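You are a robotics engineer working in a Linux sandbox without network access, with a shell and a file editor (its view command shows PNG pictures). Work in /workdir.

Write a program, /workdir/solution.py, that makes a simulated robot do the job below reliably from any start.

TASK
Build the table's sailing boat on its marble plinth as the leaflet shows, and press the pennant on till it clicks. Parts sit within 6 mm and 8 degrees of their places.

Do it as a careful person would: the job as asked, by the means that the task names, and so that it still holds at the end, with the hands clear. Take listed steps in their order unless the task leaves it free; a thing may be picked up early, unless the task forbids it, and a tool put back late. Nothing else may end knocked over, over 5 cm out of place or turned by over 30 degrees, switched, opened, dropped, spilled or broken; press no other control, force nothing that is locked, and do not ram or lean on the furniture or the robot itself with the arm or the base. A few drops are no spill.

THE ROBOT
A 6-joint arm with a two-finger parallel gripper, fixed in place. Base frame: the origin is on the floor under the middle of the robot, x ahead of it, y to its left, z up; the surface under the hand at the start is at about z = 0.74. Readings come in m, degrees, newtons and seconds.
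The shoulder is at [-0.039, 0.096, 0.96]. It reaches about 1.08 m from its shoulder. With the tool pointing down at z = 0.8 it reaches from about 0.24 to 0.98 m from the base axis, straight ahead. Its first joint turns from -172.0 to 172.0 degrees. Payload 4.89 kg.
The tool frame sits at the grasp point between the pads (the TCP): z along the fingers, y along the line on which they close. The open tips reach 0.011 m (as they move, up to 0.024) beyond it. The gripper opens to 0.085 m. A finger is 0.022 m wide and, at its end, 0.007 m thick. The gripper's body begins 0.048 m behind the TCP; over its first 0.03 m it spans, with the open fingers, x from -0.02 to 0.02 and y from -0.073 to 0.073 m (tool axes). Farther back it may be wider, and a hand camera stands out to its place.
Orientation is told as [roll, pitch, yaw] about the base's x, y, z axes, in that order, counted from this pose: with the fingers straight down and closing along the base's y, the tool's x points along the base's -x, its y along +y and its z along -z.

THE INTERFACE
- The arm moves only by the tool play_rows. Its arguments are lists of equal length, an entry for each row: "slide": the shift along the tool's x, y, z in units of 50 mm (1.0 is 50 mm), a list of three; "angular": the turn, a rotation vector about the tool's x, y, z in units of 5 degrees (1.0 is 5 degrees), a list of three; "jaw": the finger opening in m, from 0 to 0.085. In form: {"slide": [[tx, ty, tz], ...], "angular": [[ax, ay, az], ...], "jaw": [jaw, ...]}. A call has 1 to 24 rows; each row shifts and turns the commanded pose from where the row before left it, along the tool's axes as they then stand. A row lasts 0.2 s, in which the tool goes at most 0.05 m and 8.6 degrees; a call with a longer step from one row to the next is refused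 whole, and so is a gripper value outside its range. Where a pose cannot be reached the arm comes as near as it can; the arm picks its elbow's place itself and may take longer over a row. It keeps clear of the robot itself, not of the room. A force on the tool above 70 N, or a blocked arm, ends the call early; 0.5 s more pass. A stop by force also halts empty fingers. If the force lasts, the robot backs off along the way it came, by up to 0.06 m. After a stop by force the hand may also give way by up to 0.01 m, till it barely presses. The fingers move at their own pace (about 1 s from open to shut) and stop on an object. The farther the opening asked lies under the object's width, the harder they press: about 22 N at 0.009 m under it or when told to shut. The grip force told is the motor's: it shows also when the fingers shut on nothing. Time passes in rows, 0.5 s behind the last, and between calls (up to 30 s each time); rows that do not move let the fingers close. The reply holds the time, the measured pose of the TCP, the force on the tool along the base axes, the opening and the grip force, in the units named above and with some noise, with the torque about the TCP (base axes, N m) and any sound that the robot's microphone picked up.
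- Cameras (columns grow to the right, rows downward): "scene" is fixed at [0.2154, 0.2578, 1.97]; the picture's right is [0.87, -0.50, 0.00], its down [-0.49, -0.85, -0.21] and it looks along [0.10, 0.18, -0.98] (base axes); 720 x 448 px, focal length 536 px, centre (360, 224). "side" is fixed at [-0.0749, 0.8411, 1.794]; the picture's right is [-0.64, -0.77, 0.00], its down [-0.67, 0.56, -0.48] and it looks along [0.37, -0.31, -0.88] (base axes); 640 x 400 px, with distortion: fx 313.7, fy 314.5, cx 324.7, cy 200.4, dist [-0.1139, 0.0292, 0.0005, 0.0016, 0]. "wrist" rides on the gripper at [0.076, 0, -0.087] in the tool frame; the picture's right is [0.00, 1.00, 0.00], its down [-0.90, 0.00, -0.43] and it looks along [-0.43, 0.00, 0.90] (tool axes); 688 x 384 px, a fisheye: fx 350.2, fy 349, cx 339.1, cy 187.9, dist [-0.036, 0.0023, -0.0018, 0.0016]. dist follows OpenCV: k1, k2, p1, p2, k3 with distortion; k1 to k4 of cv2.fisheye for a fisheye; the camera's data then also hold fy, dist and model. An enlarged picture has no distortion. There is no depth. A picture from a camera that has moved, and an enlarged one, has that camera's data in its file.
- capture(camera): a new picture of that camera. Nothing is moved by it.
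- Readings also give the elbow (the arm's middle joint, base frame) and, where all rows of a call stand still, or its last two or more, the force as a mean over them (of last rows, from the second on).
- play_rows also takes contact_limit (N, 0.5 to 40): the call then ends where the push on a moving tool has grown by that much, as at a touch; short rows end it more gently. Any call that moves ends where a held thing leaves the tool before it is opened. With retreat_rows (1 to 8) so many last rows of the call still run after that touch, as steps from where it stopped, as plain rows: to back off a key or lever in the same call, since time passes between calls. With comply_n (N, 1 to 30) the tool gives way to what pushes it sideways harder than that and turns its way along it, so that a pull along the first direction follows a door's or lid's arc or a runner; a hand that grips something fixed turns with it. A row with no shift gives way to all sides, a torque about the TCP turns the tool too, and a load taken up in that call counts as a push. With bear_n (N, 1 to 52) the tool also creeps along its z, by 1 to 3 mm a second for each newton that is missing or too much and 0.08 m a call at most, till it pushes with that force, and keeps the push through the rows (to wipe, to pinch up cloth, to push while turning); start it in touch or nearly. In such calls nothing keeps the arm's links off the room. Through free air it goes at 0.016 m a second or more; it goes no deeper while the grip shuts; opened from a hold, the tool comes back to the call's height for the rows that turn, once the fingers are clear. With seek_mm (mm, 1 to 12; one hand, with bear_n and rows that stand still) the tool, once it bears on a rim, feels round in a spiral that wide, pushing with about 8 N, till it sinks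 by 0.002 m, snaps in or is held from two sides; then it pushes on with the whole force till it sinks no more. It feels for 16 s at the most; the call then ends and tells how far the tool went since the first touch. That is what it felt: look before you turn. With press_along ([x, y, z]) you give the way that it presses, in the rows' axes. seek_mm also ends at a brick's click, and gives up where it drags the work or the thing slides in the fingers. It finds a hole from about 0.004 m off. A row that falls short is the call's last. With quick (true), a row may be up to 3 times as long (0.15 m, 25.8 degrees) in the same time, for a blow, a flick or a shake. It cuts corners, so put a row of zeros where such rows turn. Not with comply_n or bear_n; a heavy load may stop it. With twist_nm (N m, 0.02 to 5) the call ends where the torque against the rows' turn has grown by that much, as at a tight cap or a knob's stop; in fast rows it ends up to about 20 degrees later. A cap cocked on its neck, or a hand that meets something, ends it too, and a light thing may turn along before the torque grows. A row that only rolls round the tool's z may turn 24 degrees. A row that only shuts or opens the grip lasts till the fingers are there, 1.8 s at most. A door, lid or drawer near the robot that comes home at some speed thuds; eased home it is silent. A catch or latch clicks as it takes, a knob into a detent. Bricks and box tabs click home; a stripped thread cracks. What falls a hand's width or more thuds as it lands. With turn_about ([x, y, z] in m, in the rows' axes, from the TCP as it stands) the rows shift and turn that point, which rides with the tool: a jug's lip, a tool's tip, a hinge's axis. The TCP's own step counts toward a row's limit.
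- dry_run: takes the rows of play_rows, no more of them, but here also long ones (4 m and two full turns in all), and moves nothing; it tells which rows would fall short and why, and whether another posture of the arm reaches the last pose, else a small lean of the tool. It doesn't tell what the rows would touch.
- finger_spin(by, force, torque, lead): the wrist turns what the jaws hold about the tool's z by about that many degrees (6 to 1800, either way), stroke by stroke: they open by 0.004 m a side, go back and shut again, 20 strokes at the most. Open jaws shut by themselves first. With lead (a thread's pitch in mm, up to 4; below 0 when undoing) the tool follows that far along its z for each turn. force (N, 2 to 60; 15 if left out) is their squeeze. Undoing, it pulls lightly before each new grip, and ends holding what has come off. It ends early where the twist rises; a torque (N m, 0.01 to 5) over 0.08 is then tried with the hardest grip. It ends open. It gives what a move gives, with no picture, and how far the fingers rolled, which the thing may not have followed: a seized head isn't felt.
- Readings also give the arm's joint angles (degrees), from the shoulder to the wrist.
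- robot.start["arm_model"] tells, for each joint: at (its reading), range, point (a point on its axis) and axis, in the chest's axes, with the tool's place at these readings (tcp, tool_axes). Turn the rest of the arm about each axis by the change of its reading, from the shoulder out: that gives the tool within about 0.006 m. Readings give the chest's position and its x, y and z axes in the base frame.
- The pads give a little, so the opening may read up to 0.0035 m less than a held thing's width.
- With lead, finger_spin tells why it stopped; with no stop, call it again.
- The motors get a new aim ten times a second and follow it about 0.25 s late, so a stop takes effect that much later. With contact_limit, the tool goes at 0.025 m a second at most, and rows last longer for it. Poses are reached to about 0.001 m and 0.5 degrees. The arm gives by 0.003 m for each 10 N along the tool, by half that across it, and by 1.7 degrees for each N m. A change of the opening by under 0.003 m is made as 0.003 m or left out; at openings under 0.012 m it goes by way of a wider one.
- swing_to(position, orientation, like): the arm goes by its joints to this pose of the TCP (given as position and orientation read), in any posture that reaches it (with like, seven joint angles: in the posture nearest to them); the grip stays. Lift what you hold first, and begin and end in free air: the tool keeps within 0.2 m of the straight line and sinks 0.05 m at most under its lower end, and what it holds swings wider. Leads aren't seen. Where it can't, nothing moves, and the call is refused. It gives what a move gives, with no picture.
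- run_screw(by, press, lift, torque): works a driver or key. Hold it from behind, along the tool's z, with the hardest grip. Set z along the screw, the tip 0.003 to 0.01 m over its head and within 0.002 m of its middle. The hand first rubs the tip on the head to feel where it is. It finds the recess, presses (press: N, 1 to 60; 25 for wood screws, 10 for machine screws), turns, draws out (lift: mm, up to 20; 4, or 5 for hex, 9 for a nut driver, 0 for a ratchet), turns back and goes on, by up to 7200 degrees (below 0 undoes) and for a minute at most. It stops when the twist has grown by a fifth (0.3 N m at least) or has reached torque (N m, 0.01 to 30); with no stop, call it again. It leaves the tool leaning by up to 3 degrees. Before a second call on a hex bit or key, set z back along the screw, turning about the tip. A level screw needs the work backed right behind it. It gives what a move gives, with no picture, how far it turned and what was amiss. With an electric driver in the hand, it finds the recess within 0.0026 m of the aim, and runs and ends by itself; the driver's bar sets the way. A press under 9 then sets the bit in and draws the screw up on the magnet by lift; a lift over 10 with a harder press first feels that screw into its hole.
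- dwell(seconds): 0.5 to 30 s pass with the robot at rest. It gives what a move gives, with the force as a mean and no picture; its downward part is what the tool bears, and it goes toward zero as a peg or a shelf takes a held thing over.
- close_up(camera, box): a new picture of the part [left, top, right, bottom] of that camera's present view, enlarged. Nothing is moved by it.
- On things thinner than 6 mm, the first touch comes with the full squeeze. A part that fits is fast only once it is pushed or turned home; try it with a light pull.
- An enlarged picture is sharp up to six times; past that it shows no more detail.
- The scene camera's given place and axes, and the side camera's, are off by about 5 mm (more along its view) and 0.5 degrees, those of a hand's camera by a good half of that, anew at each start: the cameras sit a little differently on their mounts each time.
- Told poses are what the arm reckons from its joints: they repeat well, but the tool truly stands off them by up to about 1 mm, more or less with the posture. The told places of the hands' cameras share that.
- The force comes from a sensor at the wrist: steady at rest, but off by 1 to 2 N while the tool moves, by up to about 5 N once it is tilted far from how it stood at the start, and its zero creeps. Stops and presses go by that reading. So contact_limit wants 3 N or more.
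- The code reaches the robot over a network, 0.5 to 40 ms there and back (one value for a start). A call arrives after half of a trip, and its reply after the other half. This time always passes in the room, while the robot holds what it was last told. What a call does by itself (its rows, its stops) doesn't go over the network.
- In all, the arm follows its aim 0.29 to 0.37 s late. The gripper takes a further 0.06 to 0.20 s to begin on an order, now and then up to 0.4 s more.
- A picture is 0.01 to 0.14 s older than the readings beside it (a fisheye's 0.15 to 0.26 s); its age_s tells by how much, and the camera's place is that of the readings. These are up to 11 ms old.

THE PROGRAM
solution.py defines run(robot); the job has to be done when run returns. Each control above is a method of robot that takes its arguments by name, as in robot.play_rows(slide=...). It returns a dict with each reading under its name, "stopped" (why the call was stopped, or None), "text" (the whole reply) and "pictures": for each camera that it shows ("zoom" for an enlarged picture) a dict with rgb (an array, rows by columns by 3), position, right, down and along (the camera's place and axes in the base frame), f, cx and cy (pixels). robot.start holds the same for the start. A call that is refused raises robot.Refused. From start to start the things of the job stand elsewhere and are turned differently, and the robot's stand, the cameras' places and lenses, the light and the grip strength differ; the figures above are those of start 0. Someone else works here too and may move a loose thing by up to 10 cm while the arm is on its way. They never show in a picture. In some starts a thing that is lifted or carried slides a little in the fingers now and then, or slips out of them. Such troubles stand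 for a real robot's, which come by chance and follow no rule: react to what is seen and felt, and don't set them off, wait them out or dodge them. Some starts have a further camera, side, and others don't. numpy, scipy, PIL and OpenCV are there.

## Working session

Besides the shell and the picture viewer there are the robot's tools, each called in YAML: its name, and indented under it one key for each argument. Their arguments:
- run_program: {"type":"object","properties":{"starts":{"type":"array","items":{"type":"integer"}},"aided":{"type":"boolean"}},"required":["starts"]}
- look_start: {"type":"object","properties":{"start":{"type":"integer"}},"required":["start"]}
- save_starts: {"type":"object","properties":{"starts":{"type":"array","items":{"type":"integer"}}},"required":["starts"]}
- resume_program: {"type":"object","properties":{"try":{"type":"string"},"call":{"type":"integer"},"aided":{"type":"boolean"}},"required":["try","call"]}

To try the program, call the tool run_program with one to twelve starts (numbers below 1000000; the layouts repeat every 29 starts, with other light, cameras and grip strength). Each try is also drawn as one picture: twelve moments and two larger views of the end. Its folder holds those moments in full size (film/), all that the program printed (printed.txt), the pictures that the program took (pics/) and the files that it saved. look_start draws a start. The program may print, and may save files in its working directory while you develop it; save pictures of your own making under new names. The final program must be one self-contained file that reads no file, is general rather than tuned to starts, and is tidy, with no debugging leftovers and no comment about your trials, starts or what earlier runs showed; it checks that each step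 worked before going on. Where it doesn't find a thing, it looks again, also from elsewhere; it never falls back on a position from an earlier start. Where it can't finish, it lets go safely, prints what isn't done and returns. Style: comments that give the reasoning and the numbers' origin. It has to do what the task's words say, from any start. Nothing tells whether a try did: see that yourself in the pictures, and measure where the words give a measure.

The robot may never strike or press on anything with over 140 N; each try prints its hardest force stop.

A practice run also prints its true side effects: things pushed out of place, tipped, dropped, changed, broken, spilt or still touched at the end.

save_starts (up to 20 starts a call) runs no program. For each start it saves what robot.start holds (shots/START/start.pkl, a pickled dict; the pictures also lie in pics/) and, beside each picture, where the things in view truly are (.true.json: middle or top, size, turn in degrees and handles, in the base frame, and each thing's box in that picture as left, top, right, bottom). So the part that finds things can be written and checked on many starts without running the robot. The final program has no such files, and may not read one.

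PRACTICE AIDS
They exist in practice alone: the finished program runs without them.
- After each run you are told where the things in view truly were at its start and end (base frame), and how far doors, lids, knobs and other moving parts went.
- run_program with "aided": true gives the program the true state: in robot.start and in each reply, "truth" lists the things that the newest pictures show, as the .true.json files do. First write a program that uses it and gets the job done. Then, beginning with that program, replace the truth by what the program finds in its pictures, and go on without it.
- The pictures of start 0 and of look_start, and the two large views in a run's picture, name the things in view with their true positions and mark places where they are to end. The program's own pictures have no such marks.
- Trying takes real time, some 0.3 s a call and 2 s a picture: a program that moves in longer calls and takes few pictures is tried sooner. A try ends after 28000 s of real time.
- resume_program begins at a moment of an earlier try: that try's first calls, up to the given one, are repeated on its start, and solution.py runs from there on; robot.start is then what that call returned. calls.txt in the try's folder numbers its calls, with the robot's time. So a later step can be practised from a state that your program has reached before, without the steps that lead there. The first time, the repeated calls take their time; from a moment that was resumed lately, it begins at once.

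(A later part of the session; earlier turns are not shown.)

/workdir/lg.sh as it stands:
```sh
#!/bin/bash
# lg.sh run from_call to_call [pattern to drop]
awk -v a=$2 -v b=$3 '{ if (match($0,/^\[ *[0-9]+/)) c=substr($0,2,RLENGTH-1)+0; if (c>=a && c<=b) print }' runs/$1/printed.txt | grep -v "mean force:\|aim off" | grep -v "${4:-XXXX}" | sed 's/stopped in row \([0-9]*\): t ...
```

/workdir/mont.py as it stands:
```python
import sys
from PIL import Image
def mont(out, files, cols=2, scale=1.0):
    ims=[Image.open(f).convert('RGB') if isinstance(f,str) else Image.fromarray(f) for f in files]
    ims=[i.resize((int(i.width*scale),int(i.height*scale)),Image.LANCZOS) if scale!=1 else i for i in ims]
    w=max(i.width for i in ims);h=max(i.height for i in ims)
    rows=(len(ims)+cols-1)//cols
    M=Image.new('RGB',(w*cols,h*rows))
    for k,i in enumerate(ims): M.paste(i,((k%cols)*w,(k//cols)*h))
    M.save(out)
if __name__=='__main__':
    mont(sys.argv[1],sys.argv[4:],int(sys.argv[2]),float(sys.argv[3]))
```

```bash
cd /workdir && ./lg.sh 016_start1 461 880 "presence\|route$\|refresh\|show$\|take_aim$\|-> True" | cut -c1-125 | awk 'NR<=110 || (NR>=200)' | head -230
```

```text
[463   702]   feel [0.86 0.73 1.08] [306.5 370.7 792.8] 0.0241
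[466   706]   feel [1.2  0.26 1.48] [306.1 371.  800.4] 0.012
[468   708]   feel [0.83 0.36 0.08] [306.1 371.1 812.3] 0.012
[471   712]   fit#158 rudder q=0.96 moved [ 1.33 -0.4   0.57] [ 0.29 -2.58 -0.31] err [ 0.5  -1.37  0.35]
[474   714]   fit#159 rudder q=0.86 moved [0.13 0.32 0.15] [ 0.2  -0.04  0.35] err [ 0.68 -1.34  0.69]
[474   714]   fit#160 hull q=0.68 moved [ 0.14 -0.5  -0.2 ] [ 0.   -0.    0.09] err [-1.52  0.87 -0.99]
[474   714]  lower (0, 0)
[476   716]   feel [0.3  0.39 0.43] [392.2 532.5 867.2] 0.012
[477   718]   . 24 3.5 [393.3 531.8 861.4] F [2.0, -0.3, 0.5] w 0.012 TOUCH 8
[478   719]   feel [ 2.99 -1.04  0.24] [393.  531.7 861.3] 0.012
[480   723]   . 21 3.5 [393.3 531.6 853.4] F [1.3, -1.5, 0.7] w 0.012 TOUCH 11
[481   724]   feel [ 1.   -1.54  0.64] [393.4 531.7 853.8] 0.012
[483   728]   . 14 3.5 [393.1 531.6 844.8] F [1.7, 0.6, 1.9] w 0.012 TOUCH 11
[484   729]   feel [1.69 0.69 1.63] [393.1 531.6 844.8] 0.012
[486   731]   . 5 3.5 [393.2 531.7 844.8] F [1.5, 0.3, 2.1] w 0.012 TOUCH 4
[487   732]   feel [1.27 0.37 1.88] [393.2 531.7 844.8] 0.012
[489   734]   . 5 3.5 [393.2 531.7 844.8] F [1.2, 0.4, 2.5] w 0.012 TOUCH 4
[490   735]   feel [1.17 0.23 2.31] [393.2 531.7 844.8] 0.012
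[492   738]   . 5 3.5 [393.9 532.1 844.7] F [0.8, -0.2, 1.6] w 0.012 TOUCH 5
[493   739]   feel [ 0.89 -0.16  1.44] [393.8 532.1 844.7] 0.012
[495   741]   . 5 3.5 [394.  531.6 844.4] F [1.1, 0.3, 3.2] w 0.012 TOUCH 4
[496   742]   feel [1.23 0.01 3.02] [394.  531.6 844.5] 0.012
[498   744]   . 5 3.5 [394.  531.3 844.4] F [0.6, 0.5, 2.5] w 0.012 TOUCH 4
[499   745]   feel [1.04 0.26 2.6 ] [394.  531.3 844.5] 0.012
[501   747]  release
[505   751]   fit#161 rudder q=0.97 moved [0.64 0.52 0.71] [-0.11 -0.2  -0.57] err [-0.88  0.42 -0.76]
[505   751] DONE rudder [0.64 0.52 0.71] [-0.11 -0.2  -0.57] cpu 62 pics 86
[505   751] build mizzen
[506   751]  pick mizzen
[506   751]   route -> hull w 0.011 tcp [  5.99  -1.6  114.11] z [-0.17  0.04 -0.98] 0.8s
[509   755]   fit#162 mizzen q=0.92 moved [ 0.43 -0.33 -0.09] [-0.19  0.19  0.04] err [0.26 0.4  0.32]
[511   759]   . 8 5 [389.9 614.4 896. ] F [1.6, -0.1, 0.7] w 0.0241 
[512   761]   . 7 5 [388.7 615.9 884.1] F [0.7, -0.2, 1.1] w 0.0241 
[517   766]   feel [1.22 0.4  0.34] [387.  615.4 884.1] 0.0241
[520   769]   feel [ 1.83 -0.39 -0.47] [387.1 615.2 892.4] 0.0104
[522   773]   feel [ 1.66 -0.24 -0.78] [387.  615.5 925.7] 0.0104
[525   776]   fit#163 mizzen q=0.82 moved [ 4.95 -2.08 -2.65] [-0.96 -3.06  1.56] err [-0.83 -1.12  6.25]
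[528   779]   fit#164 mizzen q=0.12 moved [ 0.27 -0.33 -0.03] [-0.18 -0.11 -0.06] err [-0.71 -1.49  5.35]
[528   779]  take_aim -> False
[531   782]   fit#165 mizzen q=0.91 moved [ 1.26 -0.17 -3.06] [-0.44 -1.64 -1.13] err [-0.22 -0.53  2.56]
[534   784]   fit#166 mizzen q=0.53 moved [-0.09 -0.04  0.01] [-0.03  0.04 -0.06] err [-0.21 -0.22  2.35]
[534   784]   fit#167 hull q=0.92 moved [ 0.16 -0.02 -0.13] [ 0.  -0.  -0.2] err [-1.42  0.74 -1.12]
[534   784]  lower (0, 0)
[539   790]   feel [ 1.52 -0.43  4.92] [439.7 483.6 959.3] 0.0104
[540   795]   . 24 3.5 [439.4 483.6 937.8] F [2.1, -0.1, 1.2] w 0.0104 TOUCH 24
[541   796]   feel [ 2.28 -0.13  0.93] [439.4 483.6 937.8] 0.0104
[543   798]   . 6 3.5 [439.5 483.5 937.8] F [1.9, -0.4, 1.4] w 0.0104 TOUCH 4
[544   799]   feel [ 2.05 -0.25  1.11] [439.5 483.5 937.8] 0.0104
[546   802]   . 6 3.5 [440.3 483.9 937.8] F [1.3, -0.5, 1.2] w 0.0104 TOUCH 4
[547   803]   feel [ 1.37 -0.46  0.89] [440.2 483.9 937.8] 0.0104
[548   804]   . 6 3.5 [440.3 483.8 937.8] F [1.2, -0.6, 1.3] w 0.0104 TOUCH 4
[549   805]   feel [ 1.34 -0.51  0.98] [440.3 483.8 937.8] 0.0104
[550   806]   . 6 3.5 [440.3 483.7 937.8] F [1.2, -0.7, 0.9] w 0.0104 TOUCH 4
[551   807]   feel [ 1.31 -0.41  0.8 ] [440.3 483.7 937.8] 0.0104
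[552   808]   . 6 3.5 [440.3 483.6 937.8] F [1.3, -0.1, 1.0] w 0.0104 TOUCH 4
[553   810]   feel [ 1.3  -0.14  0.88] [440.4 483.7 937.8] 0.0104
[554   811]   . 6 3.5 [440.3 483.8 937.8] F [1.3, -0.4, 1.0] w 0.0104 TOUCH 4
[555   812]   feel [ 1.28 -0.46  0.72] [440.3 483.8 937.8] 0.0104
[556   813]   . 6 3.5 [440.4 483.7 937.8] F [1.4, -0.5, 0.8] w 0.0104 TOUCH 4
[557   814]   feel [ 1.28 -0.37  0.46] [440.3 483.7 937.8] 0.0104
[558   815]  release
[562   819]   fit#168 mizzen q=0.91 moved [0.47 0.07 1.16] [-0.04 -1.81 -0.04] err [-0.32 -0.07  0.67]
[562   819] DONE mizzen [0.47 0.07 1.16] [-0.04 -1.81 -0.04] cpu 64 pics 93
[562   819] build jib
[563   819]  pick jib
[563   819]   route -> hull w 0.008 tcp [ 2.25  0.   34.78] z [-0.17  0.   -0.98] 0.3s
[566   825]   fit#169 jib q=0.88 moved [ 0.03  0.17 -0.16] [-0.53 -0.32 -0.4 ] err [-0.22  0.61  0.33]
[568   828]   . 8 5 [685.7 186.2 817.2] F [1.4, 0.0, 0.5] w 0.0196 
[569   830]   . 6 5 [684.1 187.4 804.9] F [1.0, -0.9, 0.3] w 0.0196 
[574   835]   feel [ 1.23 -0.81  0.51] [684.7 186.5 806.1] 0.0196
[577   839]   feel [ 0.64 -0.14 -0.14] [684.8 186.6 813.8] 0.0081
[579   842]   feel [ 0.91  0.04 -0.1 ] [684.6 186.7 847.8] 0.0081
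[582   846]   fit#170 jib q=0.70 moved [ 1.04 -0.08 -0.16] [ 0.04 -0.81  0.23] err [-0.26 -0.17  0.85]
[585   848]   fit#171 jib q=0.00 moved [ 0.06 -0.06 -0.02] [-0.16 -0.02  0.06] err [0.56 0.21 0.64]
[585   848]  take_aim -> False
[588   852]   fit#172 jib q=0.68 moved [-0.07 -0.38  0.08] [-0.4   0.56 -0.5 ] err [ 1.04 -0.62  0.93]
[588   852]   fit#173 jib q=0.61 moved [ 0.04 -0.48  0.21] [-0.17  0.59  0.29] err [ 0.61 -1.24  1.07]
[588   852]   fit#174 jib q=0.66 moved [-0.7  -0.51  5.55] [-0.2   3.94  0.3 ] err [ 2.66 -3.27 -0.05]
[588   852]   fit#175 jib q=0.24 moved [ 1.16 -0.25 -0.56] [-0.32 -0.11 -0.98] err [ 9.   -8.18  5.72]
[588   852]   fit#176 jib q=0.71 moved [ 4.79 -0.51  2.56] [-0.46 -3.57 -0.52] err [ 9.01 -8.68 -1.08]
[591   855]   fit#177 jib q=0.44 moved [ 0.21  0.05 -0.04] [-0.   -0.11  0.09] err [ 8.24 -8.57  1.07]
[591   855]   fit#178 hull q=0.92 moved [ 0.93  0.31 -0.22] [-0.    0.01  0.02] err [-0.55  0.3  -1.34]
[591   855]  lower (0, 0)
[596   860]   feel [ 0.33 -0.03  0.75] [581.5 345.5 880.9] 0.0081
[597   863]   . 24 3.5 [581.4 345.4 873. ] F [0.5, 1.3, 1.8] w 0.0081 TOUCH 12
[598   864]   feel [0.26 1.03 1.97] [581.4 345.3 873.1] 0.0081
[600   866]   . 20 3.5 [581.  346.5 873. ] F [-0.2, 0.4, 0.6] w 0.0081 TOUCH 4
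[601   867]   feel [-0.2   0.48  0.56] [581.1 346.5 873. ] 0.0081
[603   870]   . 20 3.5 [581.1 346.5 873. ] F [0.0, 0.6, 0.9] w 0.0081 TOUCH 4
[604   870]   feel [0.1  0.69 1.08] [581.2 346.4 873. ] 0.0081
[606   873]   . 20 3.5 [580.8 346.9 872.9] F [0.6, 0.4, 1.0] w 0.0081 TOUCH 4
[607   874]   feel [0.55 0.48 0.31] [580.8 346.9 872.9] 0.0081
[609   876]   . 20 3.5 [580.9 346.9 872.8] F [0.8, 1.0, 1.5] w 0.0081 TOUCH 5
[610   877]   feel [0.65 1.19 1.18] [581.  346.8 872.9] 0.0081
[612   880]   . 20 3.5 [580.5 347.6 867. ] F [0.7, 0.3, 0.7] w 0.0081 TOUCH 8
[613   881]   feel [0.8  0.25 0.66] [580.5 347.6 867. ] 0.0081
[615   883]   . 14 3.5 [580.6 347.7 866.8] F [0.7, -0.1, 0.7] w 0.0081 TOUCH 4
[616   884]   feel [ 0.45 -0.06  0.13] [580.6 347.7 866.9] 0.0081
[617   886]   . 14 3.5 [580.7 347.7 866.8] F [0.3, 0.0, 0.9] w 0.0081 TOUCH 3
[618   887]   feel [ 0.21 -0.01  0.44] [580.7 347.7 866.9] 0.0081
[619   888]  lower -> False
[623   892]   fit#179 jib q=0.39 moved [-0.04  0.05  0.04] [0.   0.02 0.04] err [ 8.42 -8.66  1.64]
[623   892]   fit#180 hull q=0.86 moved [0.66 0.87 0.1 ] [-0.   -0.    0.18] err [ 0.53  0.46 -1.24]
[623   892]  lower (0, 0)
[628   897]   feel [0.79 0.28 0.28] [581.7 346.3 880.6] 0.0081
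[629   900]   . 24 3.5 [581.9 346.2 873. ] F [0.7, 0.7, 1.0] w 0.0081 TOUCH 11
[630   901]   feel [0.64 0.77 0.9 ] [581.9 346.1 873. ] 0.0081
[632   903]   . 20 3.5 [581.9 346.2 873. ] F [0.9, 0.7, 0.9] w 0.0081 TOUCH 4
[633   904]   feel [0.73 0.72 0.95] [581.9 346.1 873. ] 0.0081
[634   905]   . 20 3.5 [581.9 346.1 873. ] F [0.9, 0.7, 1.0] w 0.0081 TOUCH 4
[779  1086]   feel [ 0.34 -0.33 -0.24] [ 512.1  416.8 1023.3] 0.0152
[780  1088]   . 19 3.5 [ 512.2  415.8 1021.3] F [0.3, 0.2, 1.0] w 0.0152 TOUCH 6
[781  1089]   feel [0.27 0.01 0.52] [ 512.2  415.8 1021.3] 0.0152
[782  1090]   . 17 3.5 [ 512.3  415.9 1021.3] F [0.0, 0.2, 0.6] w 0.0152 TOUCH 4
[783  1091]   feel [0.26 0.07 0.47] [ 512.3  415.9 1021.3] 0.0152
[784  1093]   . 17 3.5 [ 512.4  416.1 1021.3] F [0.5, -0.1, 0.8] w 0.0152 TOUCH 4
[785  1094]   feel [0.26 0.03 0.57] [ 512.4  416.1 1021.3] 0.0152
[786  1095]   . 17 3.5 [ 512.5  416.1 1021.3] F [0.2, -0.1, 0.5] w 0.0152 TOUCH 4
[787  1096]   feel [0.24 0.03 0.45] [ 512.5  416.2 1021.3] 0.0152
[788  1097]   . 17 3.5 [ 512.5  416.2 1021.3] F [0.4, -0.4, 1.2] w 0.0152 TOUCH 4
[789  1098]   feel [ 0.33 -0.51  0.74] [ 512.6  416.3 1021.3] 0.0152
[790  1100]   . 17 3.5 [ 511.9  416.  1021.3] F [0.5, -0.1, 0.7] w 0.0152 TOUCH 4
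[791  1101]   feel [ 0.62 -0.15  0.35] [ 511.9  416.  1021.3] 0.0152
[792  1102]   . 17 3.5 [ 512.   416.1 1021.3] F [0.9, -0.3, 0.7] w 0.0152 TOUCH 4
[793  1103]   feel [ 0.62 -0.19  0.37] [ 512.1  416.2 1021.3] 0.0152
[794  1104]   . 17 3.5 [ 512.1  416.3 1021.3] F [0.6, -0.2, 0.5] w 0.0152 TOUCH 4
[795  1105]   feel [ 0.63 -0.18  0.38] [ 512.2  416.3 1021.3] 0.0152
[796  1106]  lower -> False
[800  1110]   fit#195 pennant q=0.94 moved [ 0.01 -0.18 -0.08] [-0.14 -0.    0.03] err [-1.48  0.7   0.26]
[800  1110]   fit#196 main sail q=0.92 moved [-0.16 -0.24  0.04] [ 0.17 -0.16 -0.07] err [-0.04 -0.02 -0.78]
[800  1110]  lower (0, 0)
[802  1112]   feel [0.31 0.27 0.12] [ 511.2  415.6 1023. ] 0.0152
[803  1114]   . 18 3.5 [ 511.1  415.6 1021.1] F [0.4, 0.4, 0.8] w 0.0152 TOUCH 5
[804  1115]   feel [0.34 0.37 0.67] [ 511.1  415.6 1021.1] 0.0152
[805  1116]   . 17 3.5 [ 511.1  415.7 1021.1] F [0.6, 0.6, 0.7] w 0.0152 TOUCH 4
[806  1117]   feel [0.33 0.39 0.7 ] [ 511.1  415.7 1021.1] 0.0152
[807  1118]   . 17 3.5 [ 511.1  415.7 1021.1] F [0.3, 0.4, 0.7] w 0.0152 TOUCH 4
[808  1119]   feel [0.36 0.39 0.71] [ 511.1  415.7 1021.1] 0.0152
[809  1121]   . 17 3.5 [ 511.1  415.7 1021.1] F [0.1, 0.4, 0.7] w 0.0152 TOUCH 4
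[810  1122]   feel [0.35 0.35 0.68] [ 511.1  415.8 1021.1] 0.0152
[811  1123]   . 17 3.5 [ 511.2  415.8 1021.1] F [0.5, 0.3, 1.4] w 0.0152 TOUCH 4
[812  1124]   feel [0.35 0.32 0.74] [ 511.2  415.8 1021.1] 0.0152
[813  1125]   . 17 3.5 [ 511.2  415.9 1021.1] F [0.5, 0.4, 0.7] w 0.0152 TOUCH 4
[814  1126]   feel [0.33 0.33 0.68] [ 511.2  415.9 1021.1] 0.0152
[815  1128]   . 17 3.5 [ 511.2  415.9 1021.1] F [0.5, 0.5, 0.7] w 0.0152 TOUCH 4
[816  1129]   feel [0.34 0.32 0.66] [ 511.2  415.9 1021.1] 0.0152
[817  1130]   . 17 3.5 [ 511.2  415.9 1021.1] F [0.4, 0.5, 0.5] w 0.0152 TOUCH 4
[818  1131]   feel [0.33 0.32 0.67] [ 511.2  415.9 1021.1] 0.0152
[819  1132]  lower -> False
[823  1136]   fit#197 pennant q=0.94 moved [ 0.11 -0.08  0.03] [ 0.    0.02 -0.09] err [-1.52  1.27  0.48]
[823  1136]   fit#198 main sail q=0.92 moved [-0.18 -0.1   0.05] [-0.11 -0.2  -0.04] err [-0.3   0.35 -0.92]
[823  1136]  lower (1, 0)
[825  1138]   feel [ 1.06 -0.25  0.31] [ 511.2  416.  1023.1] 0.0152
[826  1140]   . 18 3.5 [ 511.   415.8 1021.1] F [1.0, -0.3, 0.9] w 0.0152 TOUCH 5
[827  1140]   feel [ 0.77 -0.2   0.82] [ 511.1  415.8 1021.1] 0.0152
[828  1142]   . 16 3.5 [ 511.1  415.8 1021.1] F [0.8, -0.1, 1.3] w 0.0152 TOUCH 4
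[829  1143]   feel [ 0.81 -0.17  0.89] [ 511.1  415.8 1021.1] 0.0152
[830  1144]   . 16 3.5 [ 511.1  415.9 1021.1] F [0.6, -0.1, 1.1] w 0.0152 TOUCH 4
[831  1145]   feel [ 0.8  -0.18  0.89] [ 511.1  415.9 1021.1] 0.0152
[832  1146]   . 16 3.5 [ 511.1  415.9 1021.1] F [0.9, -0.3, 1.1] w 0.0152 TOUCH 4
[833  1147]   feel [ 0.74 -0.17  0.83] [ 511.2  415.9 1021.1] 0.0152
[834  1149]   . 16 3.5 [ 511.1  416.  1021.1] F [0.8, -0.3, 1.2] w 0.0152 TOUCH 4
[835  1150]   feel [ 0.72 -0.2   0.81] [ 511.2  416.  1021.1] 0.0152
[836  1151]   . 16 3.5 [ 511.2  416.  1021.1] F [0.9, -0.1, 0.9] w 0.0152 TOUCH 4
[837  1152]   feel [ 0.73 -0.16  0.78] [ 511.2  416.1 1021.1] 0.0152
[838  1153]   . 17 3.5 [ 511.2  416.1 1021.1] F [0.7, -0.2, 1.0] w 0.0152 TOUCH 4
[839  1154]   feel [ 0.71 -0.15  0.78] [ 511.2  416.1 1021.1] 0.0152
[840  1156]   . 17 3.5 [ 511.3  416.1 1021.1] F [0.8, -0.4, 0.7] w 0.0152 TOUCH 4
[841  1157]   feel [ 0.71 -0.2   0.76] [ 511.3  416.2 1021.1] 0.0152
[842  1158]  lower -> False
[846  1161]   fit#199 pennant q=0.94 moved [-0.14 -0.02  0.  ] [-0.04  0.09  0.  ] err [-1.33  1.42 -0.24]
[846  1161]   fit#200 main sail q=0.90 moved [-0.13  0.11  0.04] [-0.13 -0.11 -0.05] err [-0.27  0.77 -0.97]
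[846  1161]  lower (-1, 0)
[851  1166]   feel [ 0.48 -0.28  0.1 ] [ 510.1  417.5 1022.9] 0.0152
[852  1170]   . 18 3.5 [ 510.3  417.2 1009.5] F [0.4, -0.2, 1.4] w 0.0152 TOUCH 18
[853  1171]   feel [ 0.23 -0.28  1.33] [ 510.3  417.2 1009.5] 0.0152
[854  1173]   . 5 3.5 [ 510.3  417.2 1009.5] F [0.5, -0.2, 1.4] w 0.0152 TOUCH 4
[855  1174]   feel [ 0.17 -0.26  1.47] [ 510.3  417.3 1009.5] 0.0152
[856  1175]   . 5 3.5 [ 510.4  417.3 1009.5] F [0.2, 0.1, 1.8] w 0.0152 TOUCH 4
[857  1176]   feel [ 0.16 -0.26  1.52] [ 510.4  417.3 1009.5] 0.0152
[858  1177]   . 5 3.5 [ 510.5  417.4 1009.5] F [0.0, -0.4, 1.9] w 0.0152 TOUCH 4
[859  1178]   feel [ 0.17 -0.24  1.61] [ 510.5  417.4 1009.5] 0.0152
[860  1180]   . 5 3.5 [ 510.6  417.4 1009.5] F [-0.2, 0.1, 1.7] w 0.0152 TOUCH 5
[861  1181]   feel [ 0.02 -0.24  1.54] [ 510.6  417.5 1009.5] 0.0152
[862  1182]   . 5 3.5 [ 510.7  417.5 1009.5] F [0.1, 0.0, 1.6] w 0.0152 TOUCH 4
[863  1183]   feel [ 0.01 -0.13  1.45] [ 510.7  417.5 1009.5] 0.0152
[864  1185]   . 5 3.5 [ 510.7  417.6 1009.5] F [0.1, -0.2, 1.6] w 0.0152 TOUCH 4
[865  1186]   feel [ 0.06 -0.19  1.42] [ 510.8  417.6 1009.5] 0.0152
[866  1187]   . 5 3.5 [ 510.8  417.6 1009.5] F [0.1, -0.2, 1.6] w 0.0152 TOUCH 4
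[867  1188]   feel [ 0.19 -0.19  1.29] [ 510.8  417.6 1009.5] 0.0152
[868  1189]  press_till_click
[870  1191]   feel [ 0.14 -0.18  3.09] [ 510.8  417.6 1009.4] 0.0152
[871  1192]   . 2  [ 511.3  417.1 1009.1] F [-0.2, 0.2, 7.1] w 0.0152 
[872  1193]   feel [-0.15  0.18  7.05] [ 511.3  417.  1009.1] 0.0152
[873  1194]   . 2  [ 510.9  417.  1009.1] F [-0.5, 0.2, 9.1] w 0.0152 
[874  1195]   feel [-0.34  0.28  9.18] [ 510.9  417.  1009. ] 0.0152
[875  1196]   . 2  [ 511.1  417.3 1009. ] F [-0.3, 0.2, 11.3] w 0.0152 
[876  1198]   feel [-0.39  0.33 11.16] [ 511.1  417.4 1009. ] 0.0152
[877  1199]   . 2  [ 511.1  417.6 1008.8] F [-0.3, 0.4, 14.6] w 0.0152 
[878  1200]   feel [-0.09  0.43 14.9 ] [ 511.2  417.8 1008.9] 0.0152
[879  1201]   . 2  [ 511.   417.1 1008.1] F [-1.0, -0.3, 15.2] w 0.0152 heard: snap
[880  1202]   feel [-0.89 -0.39 15.18] [ 511.1  417.4 1008.1] 0.0152
```

```bash
cd /workdir && d=runs/016_start1; python mont.py v/a.png 4 0.7 $d/f163_mizzen.jpg $d/f165_mizzen.jpg $d/f166_mizzen.jpg $d/f196_mainsail.jpg $d/f170_jib.jpg $d/f171_jib.jpg $d/f176_jib.jpg $d/f177_jib.jpg; ./lg.sh 016_start1 650 780 "presence\|route$\|refresh\|show$\|take_aim$\|-> True\|feel\|TOUCH [345]$" | cut -c1-125
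```

```text
[653   926]   fit#181 jib q=0.40 moved [-0.08  0.07  0.05] [ 0.17  0.04 -0.07] err [ 8.24 -8.69  1.51]
[653   926]   fit#182 hull q=0.87 moved [-0.   -0.05  0.14] [-0.   -0.    0.02] err [ 0.49  0.42 -1.1 ]
[653   926]  lower (1, 0)
[659   934]   . 24 3.5 [583.2 344.5 873.2] F [0.0, 0.1, 1.1] w 0.0081 TOUCH 11
[662   937]   . 20 3.5 [582.8 344.2 873.2] F [0.4, 0.3, 1.5] w 0.0081 TOUCH 4
[665   940]   . 20 3.5 [582.4 345.2 873.3] F [0.5, 0.6, 1.2] w 0.0081 TOUCH 4
[667   942]   . 20 3.5 [582.4 345.2 873.3] F [0.2, 0.7, 1.5] w 0.0081 TOUCH 4
[669   945]   . 20 3.5 [582.4 345.2 873.3] F [1.0, 0.7, 1.4] w 0.0081 TOUCH 4
[671   947]   . 20 3.5 [582.4 345.2 873.3] F [0.3, 0.7, 1.3] w 0.0081 TOUCH 4
[673   950]   . 20 3.5 [582.4 345.2 873.3] F [-0.1, 0.0, 1.6] w 0.0081 TOUCH 4
[676   953]   . 20 3.5 [581.6 344.8 873.2] F [0.0, 0.5, 1.3] w 0.0081 TOUCH 4
[679   956]  lower -> False
[683   960]   fit#183 jib q=0.33 moved [ 0.14  0.03 -0.01] [ 0.04 -0.07 -0.02] err [ 7.98 -7.94  1.45]
[683   960]   fit#184 hull q=0.84 moved [-0.03 -0.07  0.12] [ 0.   -0.   -0.02] err [ 0.42  0.39 -0.98]
[683   960]  lower (-1, 0)
[689   968]   . 24 3.5 [581.  346.2 872.8] F [0.3, 0.8, 1.5] w 0.0081 TOUCH 12
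[692   971]   . 20 3.5 [581.1 346.1 872.8] F [0.2, 0.7, 2.2] w 0.0081 TOUCH 4
[695   974]   . 20 3.5 [580.9 346.7 872.7] F [0.1, 0.8, 2.3] w 0.0081 TOUCH 4
[698   979]   . 20 3.5 [580.4 347.5 866.4] F [0.7, 1.5, 0.7] w 0.0081 TOUCH 9
[701   982]   . 13 3.5 [580.4 347.5 866.4] F [1.1, 1.5, 1.3] w 0.0081 TOUCH 4
[704   985]   . 13 3.5 [580.4 347.6 866.4] F [1.2, 1.0, 1.0] w 0.0081 TOUCH 4
[707   988]   . 13 3.5 [580.3 348.  866.3] F [0.9, 0.7, 0.9] w 0.0081 TOUCH 4
[709   991]   . 13 3.5 [580.4 347.8 866.4] F [1.0, 0.1, 1.2] w 0.0081 TOUCH 4
[711   993]  release
[715   997]   fit#185 jib q=0.85 moved [-0.03  0.26 -0.55] [-0.26 -0.48  0.25] err [  9.41  -8.51 -11.32]
[715   997] DONE jib [-0.03  0.26 -0.55] [-0.26 -0.48  0.25] cpu 67 pics 103
[715   997] build main sail
[716   997]  pick main sail
[716   997]   route -> hull w 0.011 tcp [ -0.   0. 166.] z [ 0.  0. -1.] 0.4s
[719  1003]   fit#186 main sail q=0.86 moved [ 0.14 -0.63  0.54] [ 0.06  0.05 -0.05] err [-0.29  0.57  0.83]
[721  1006]   . 8 5 [416.4 683.2 948.7] F [0.9, -0.1, 0.2] w 0.0227 
[722  1008]   . 7 5 [416.6 683.2 936.6] F [0.1, -0.1, 0.8] w 0.0227 
[734  1024]   fit#187 main sail q=0.89 moved [ 1.95 -0.5  -0.31] [-0.06 -0.44  5.97] err [-0.1  -0.32  0.11]
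[737  1027]   fit#188 main sail q=0.88 moved [-0.22  0.36  0.08] [ 0.07  0.09 -0.01] err [ 0.5  -0.34  0.83]
[737  1027]   fit#189 hull q=0.94 moved [-0.19 -0.22  0.42] [0.   0.   0.03] err [ 0.13 -0.63 -0.55]
[737  1027]  lower (0, 0)
[743  1038]   . 24 3.5 [ 517.   410.4 1002.8] F [0.1, 0.3, 0.5] w 0.0108 
[744  1043]   . 23 3.5 [517.2 410.3 982.4] F [0.6, -0.2, 1.2] w 0.0108 TOUCH 23
[746  1045]  release
[750  1050]   fit#190 main sail q=0.82 moved [-0.27 -0.45 -0.13] [-0.12 -2.02  1.17] err [ 0.08 -1.41 -0.36]
[750  1050] DONE main sail [-0.27 -0.45 -0.13] [-0.12 -2.02  1.17] cpu 68 pics 108
[750  1050] build pennant
[751  1050]  pick pennant
[751  1050]   route -> main sail w 0.015 tcp [-0.    0.   27.96] z [ 0.  0. -1.] 0.0s
[755  1058]   fit#191 pennant q=0.95 moved [-0.31  0.07 -0.55] [-0.77 -0.86 -0.07] err [-0.05  0.45 -0.48]
[757  1062]   . 8 5 [638.9 130.6 808.6] F [0.6, 0.3, 0.7] w 0.0276 
[758  1064]   . 6 5 [639.  130.6 796.4] F [1.0, 0.5, 0.7] w 0.0276 
[771  1079]   fit#192 pennant q=0.96 moved [-0.22  0.01  1.33] [ 0.24  0.09 -1.3 ] err [-0.69  0.74  0.64]
[774  1081]   fit#193 pennant q=0.94 moved [-0.17  0.1  -0.18] [ 0.03  0.02 -0.07] err [-1.32  0.97  0.29]
[774  1081]   fit#194 main sail q=0.88 moved [-0.23  0.27 -0.01] [-0.12 -0.34 -1.07] err [ 0.52  0.01 -0.68]
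[774  1081]  lower (0, 0)
[780  1088]   . 19 3.5 [ 512.2  415.8 1021.3] F [0.3, 0.2, 1.0] w 0.0152 TOUCH 6
```

View /workdir/v/a.png

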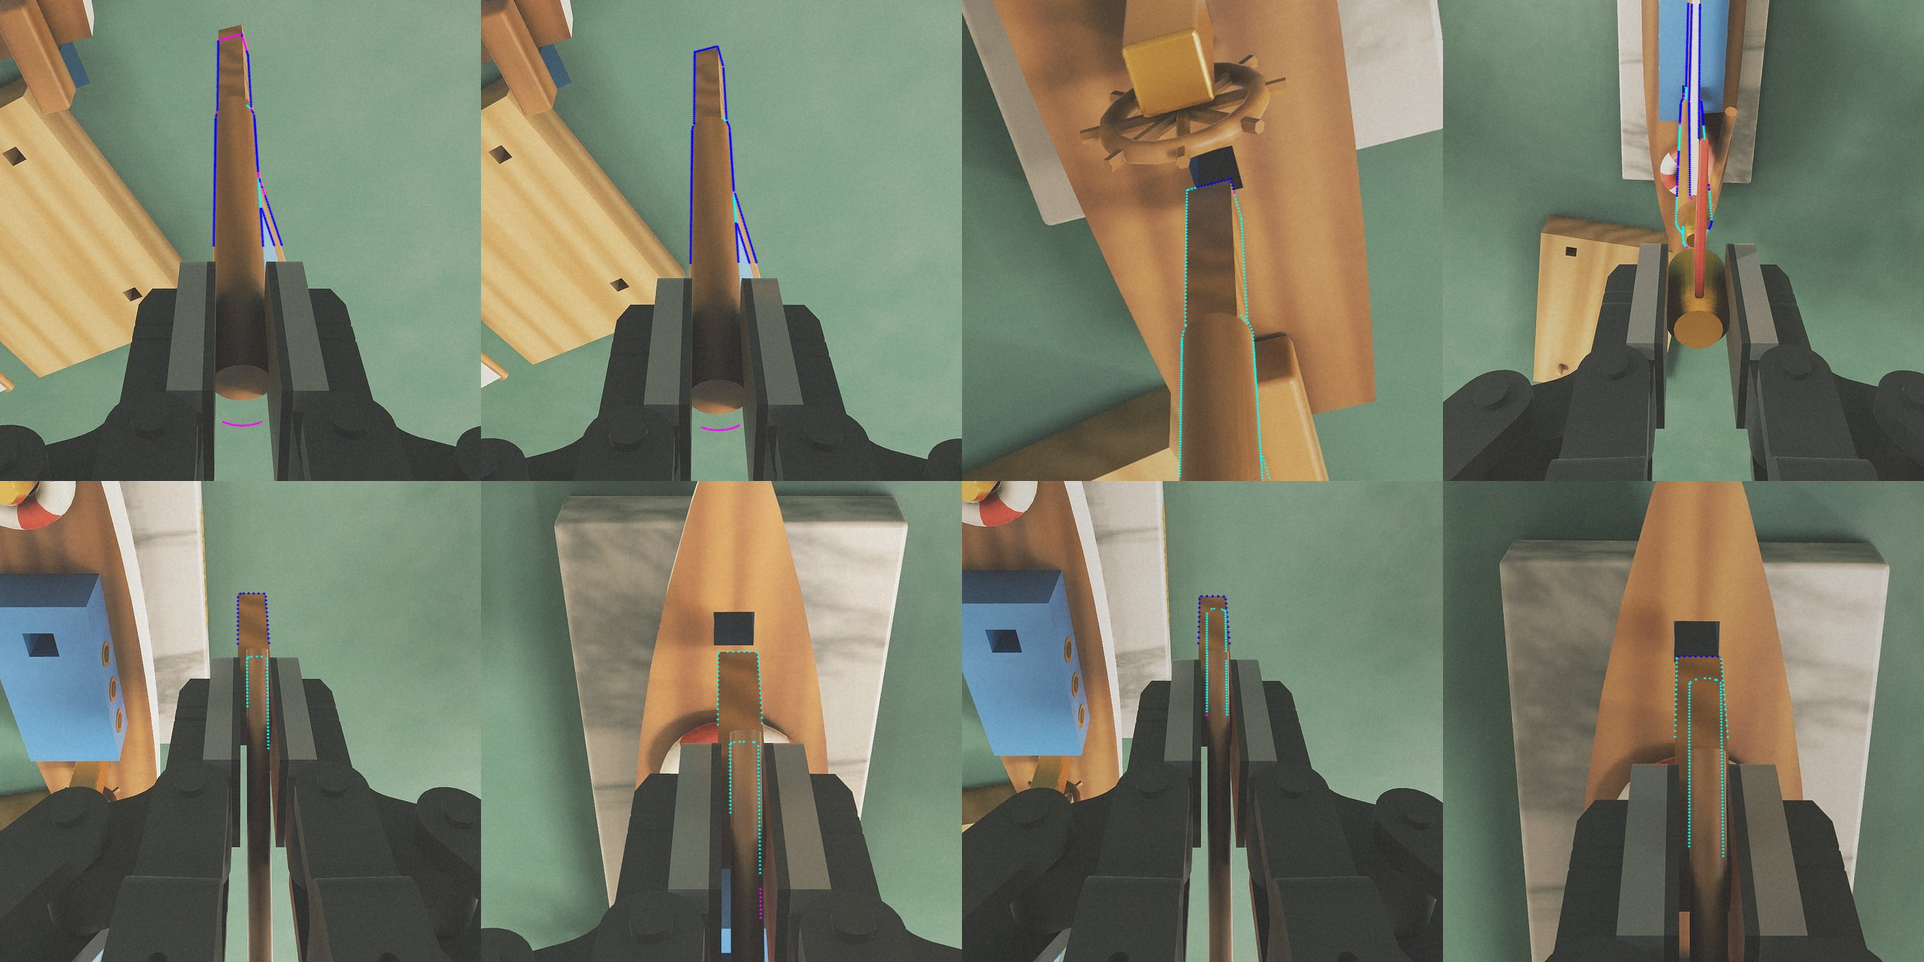

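```bash
cd /workdir; ls; wc -l src/*
```

```text
build.sh
dev
lg.sh
mont.py
pics
runs
shots
solution.py
src
start0
v
    10 src/00_head.py
    83 src/10_geometry.py
   148 src/20_shapes.py
    98 src/25_parts.py
    24 src/30_hand.py
    89 src/32_arm_model.py
   278 src/40_fit.py
   170 src/45_search.py
   123 src/50_room.py
   127 src/55_arm.py
   117 src/60_world.py
   222 src/65_holds.py
   100 src/70_eyes.py
   221 src/75_scout.py
   279 src/80_builder.py
  2089 total
```

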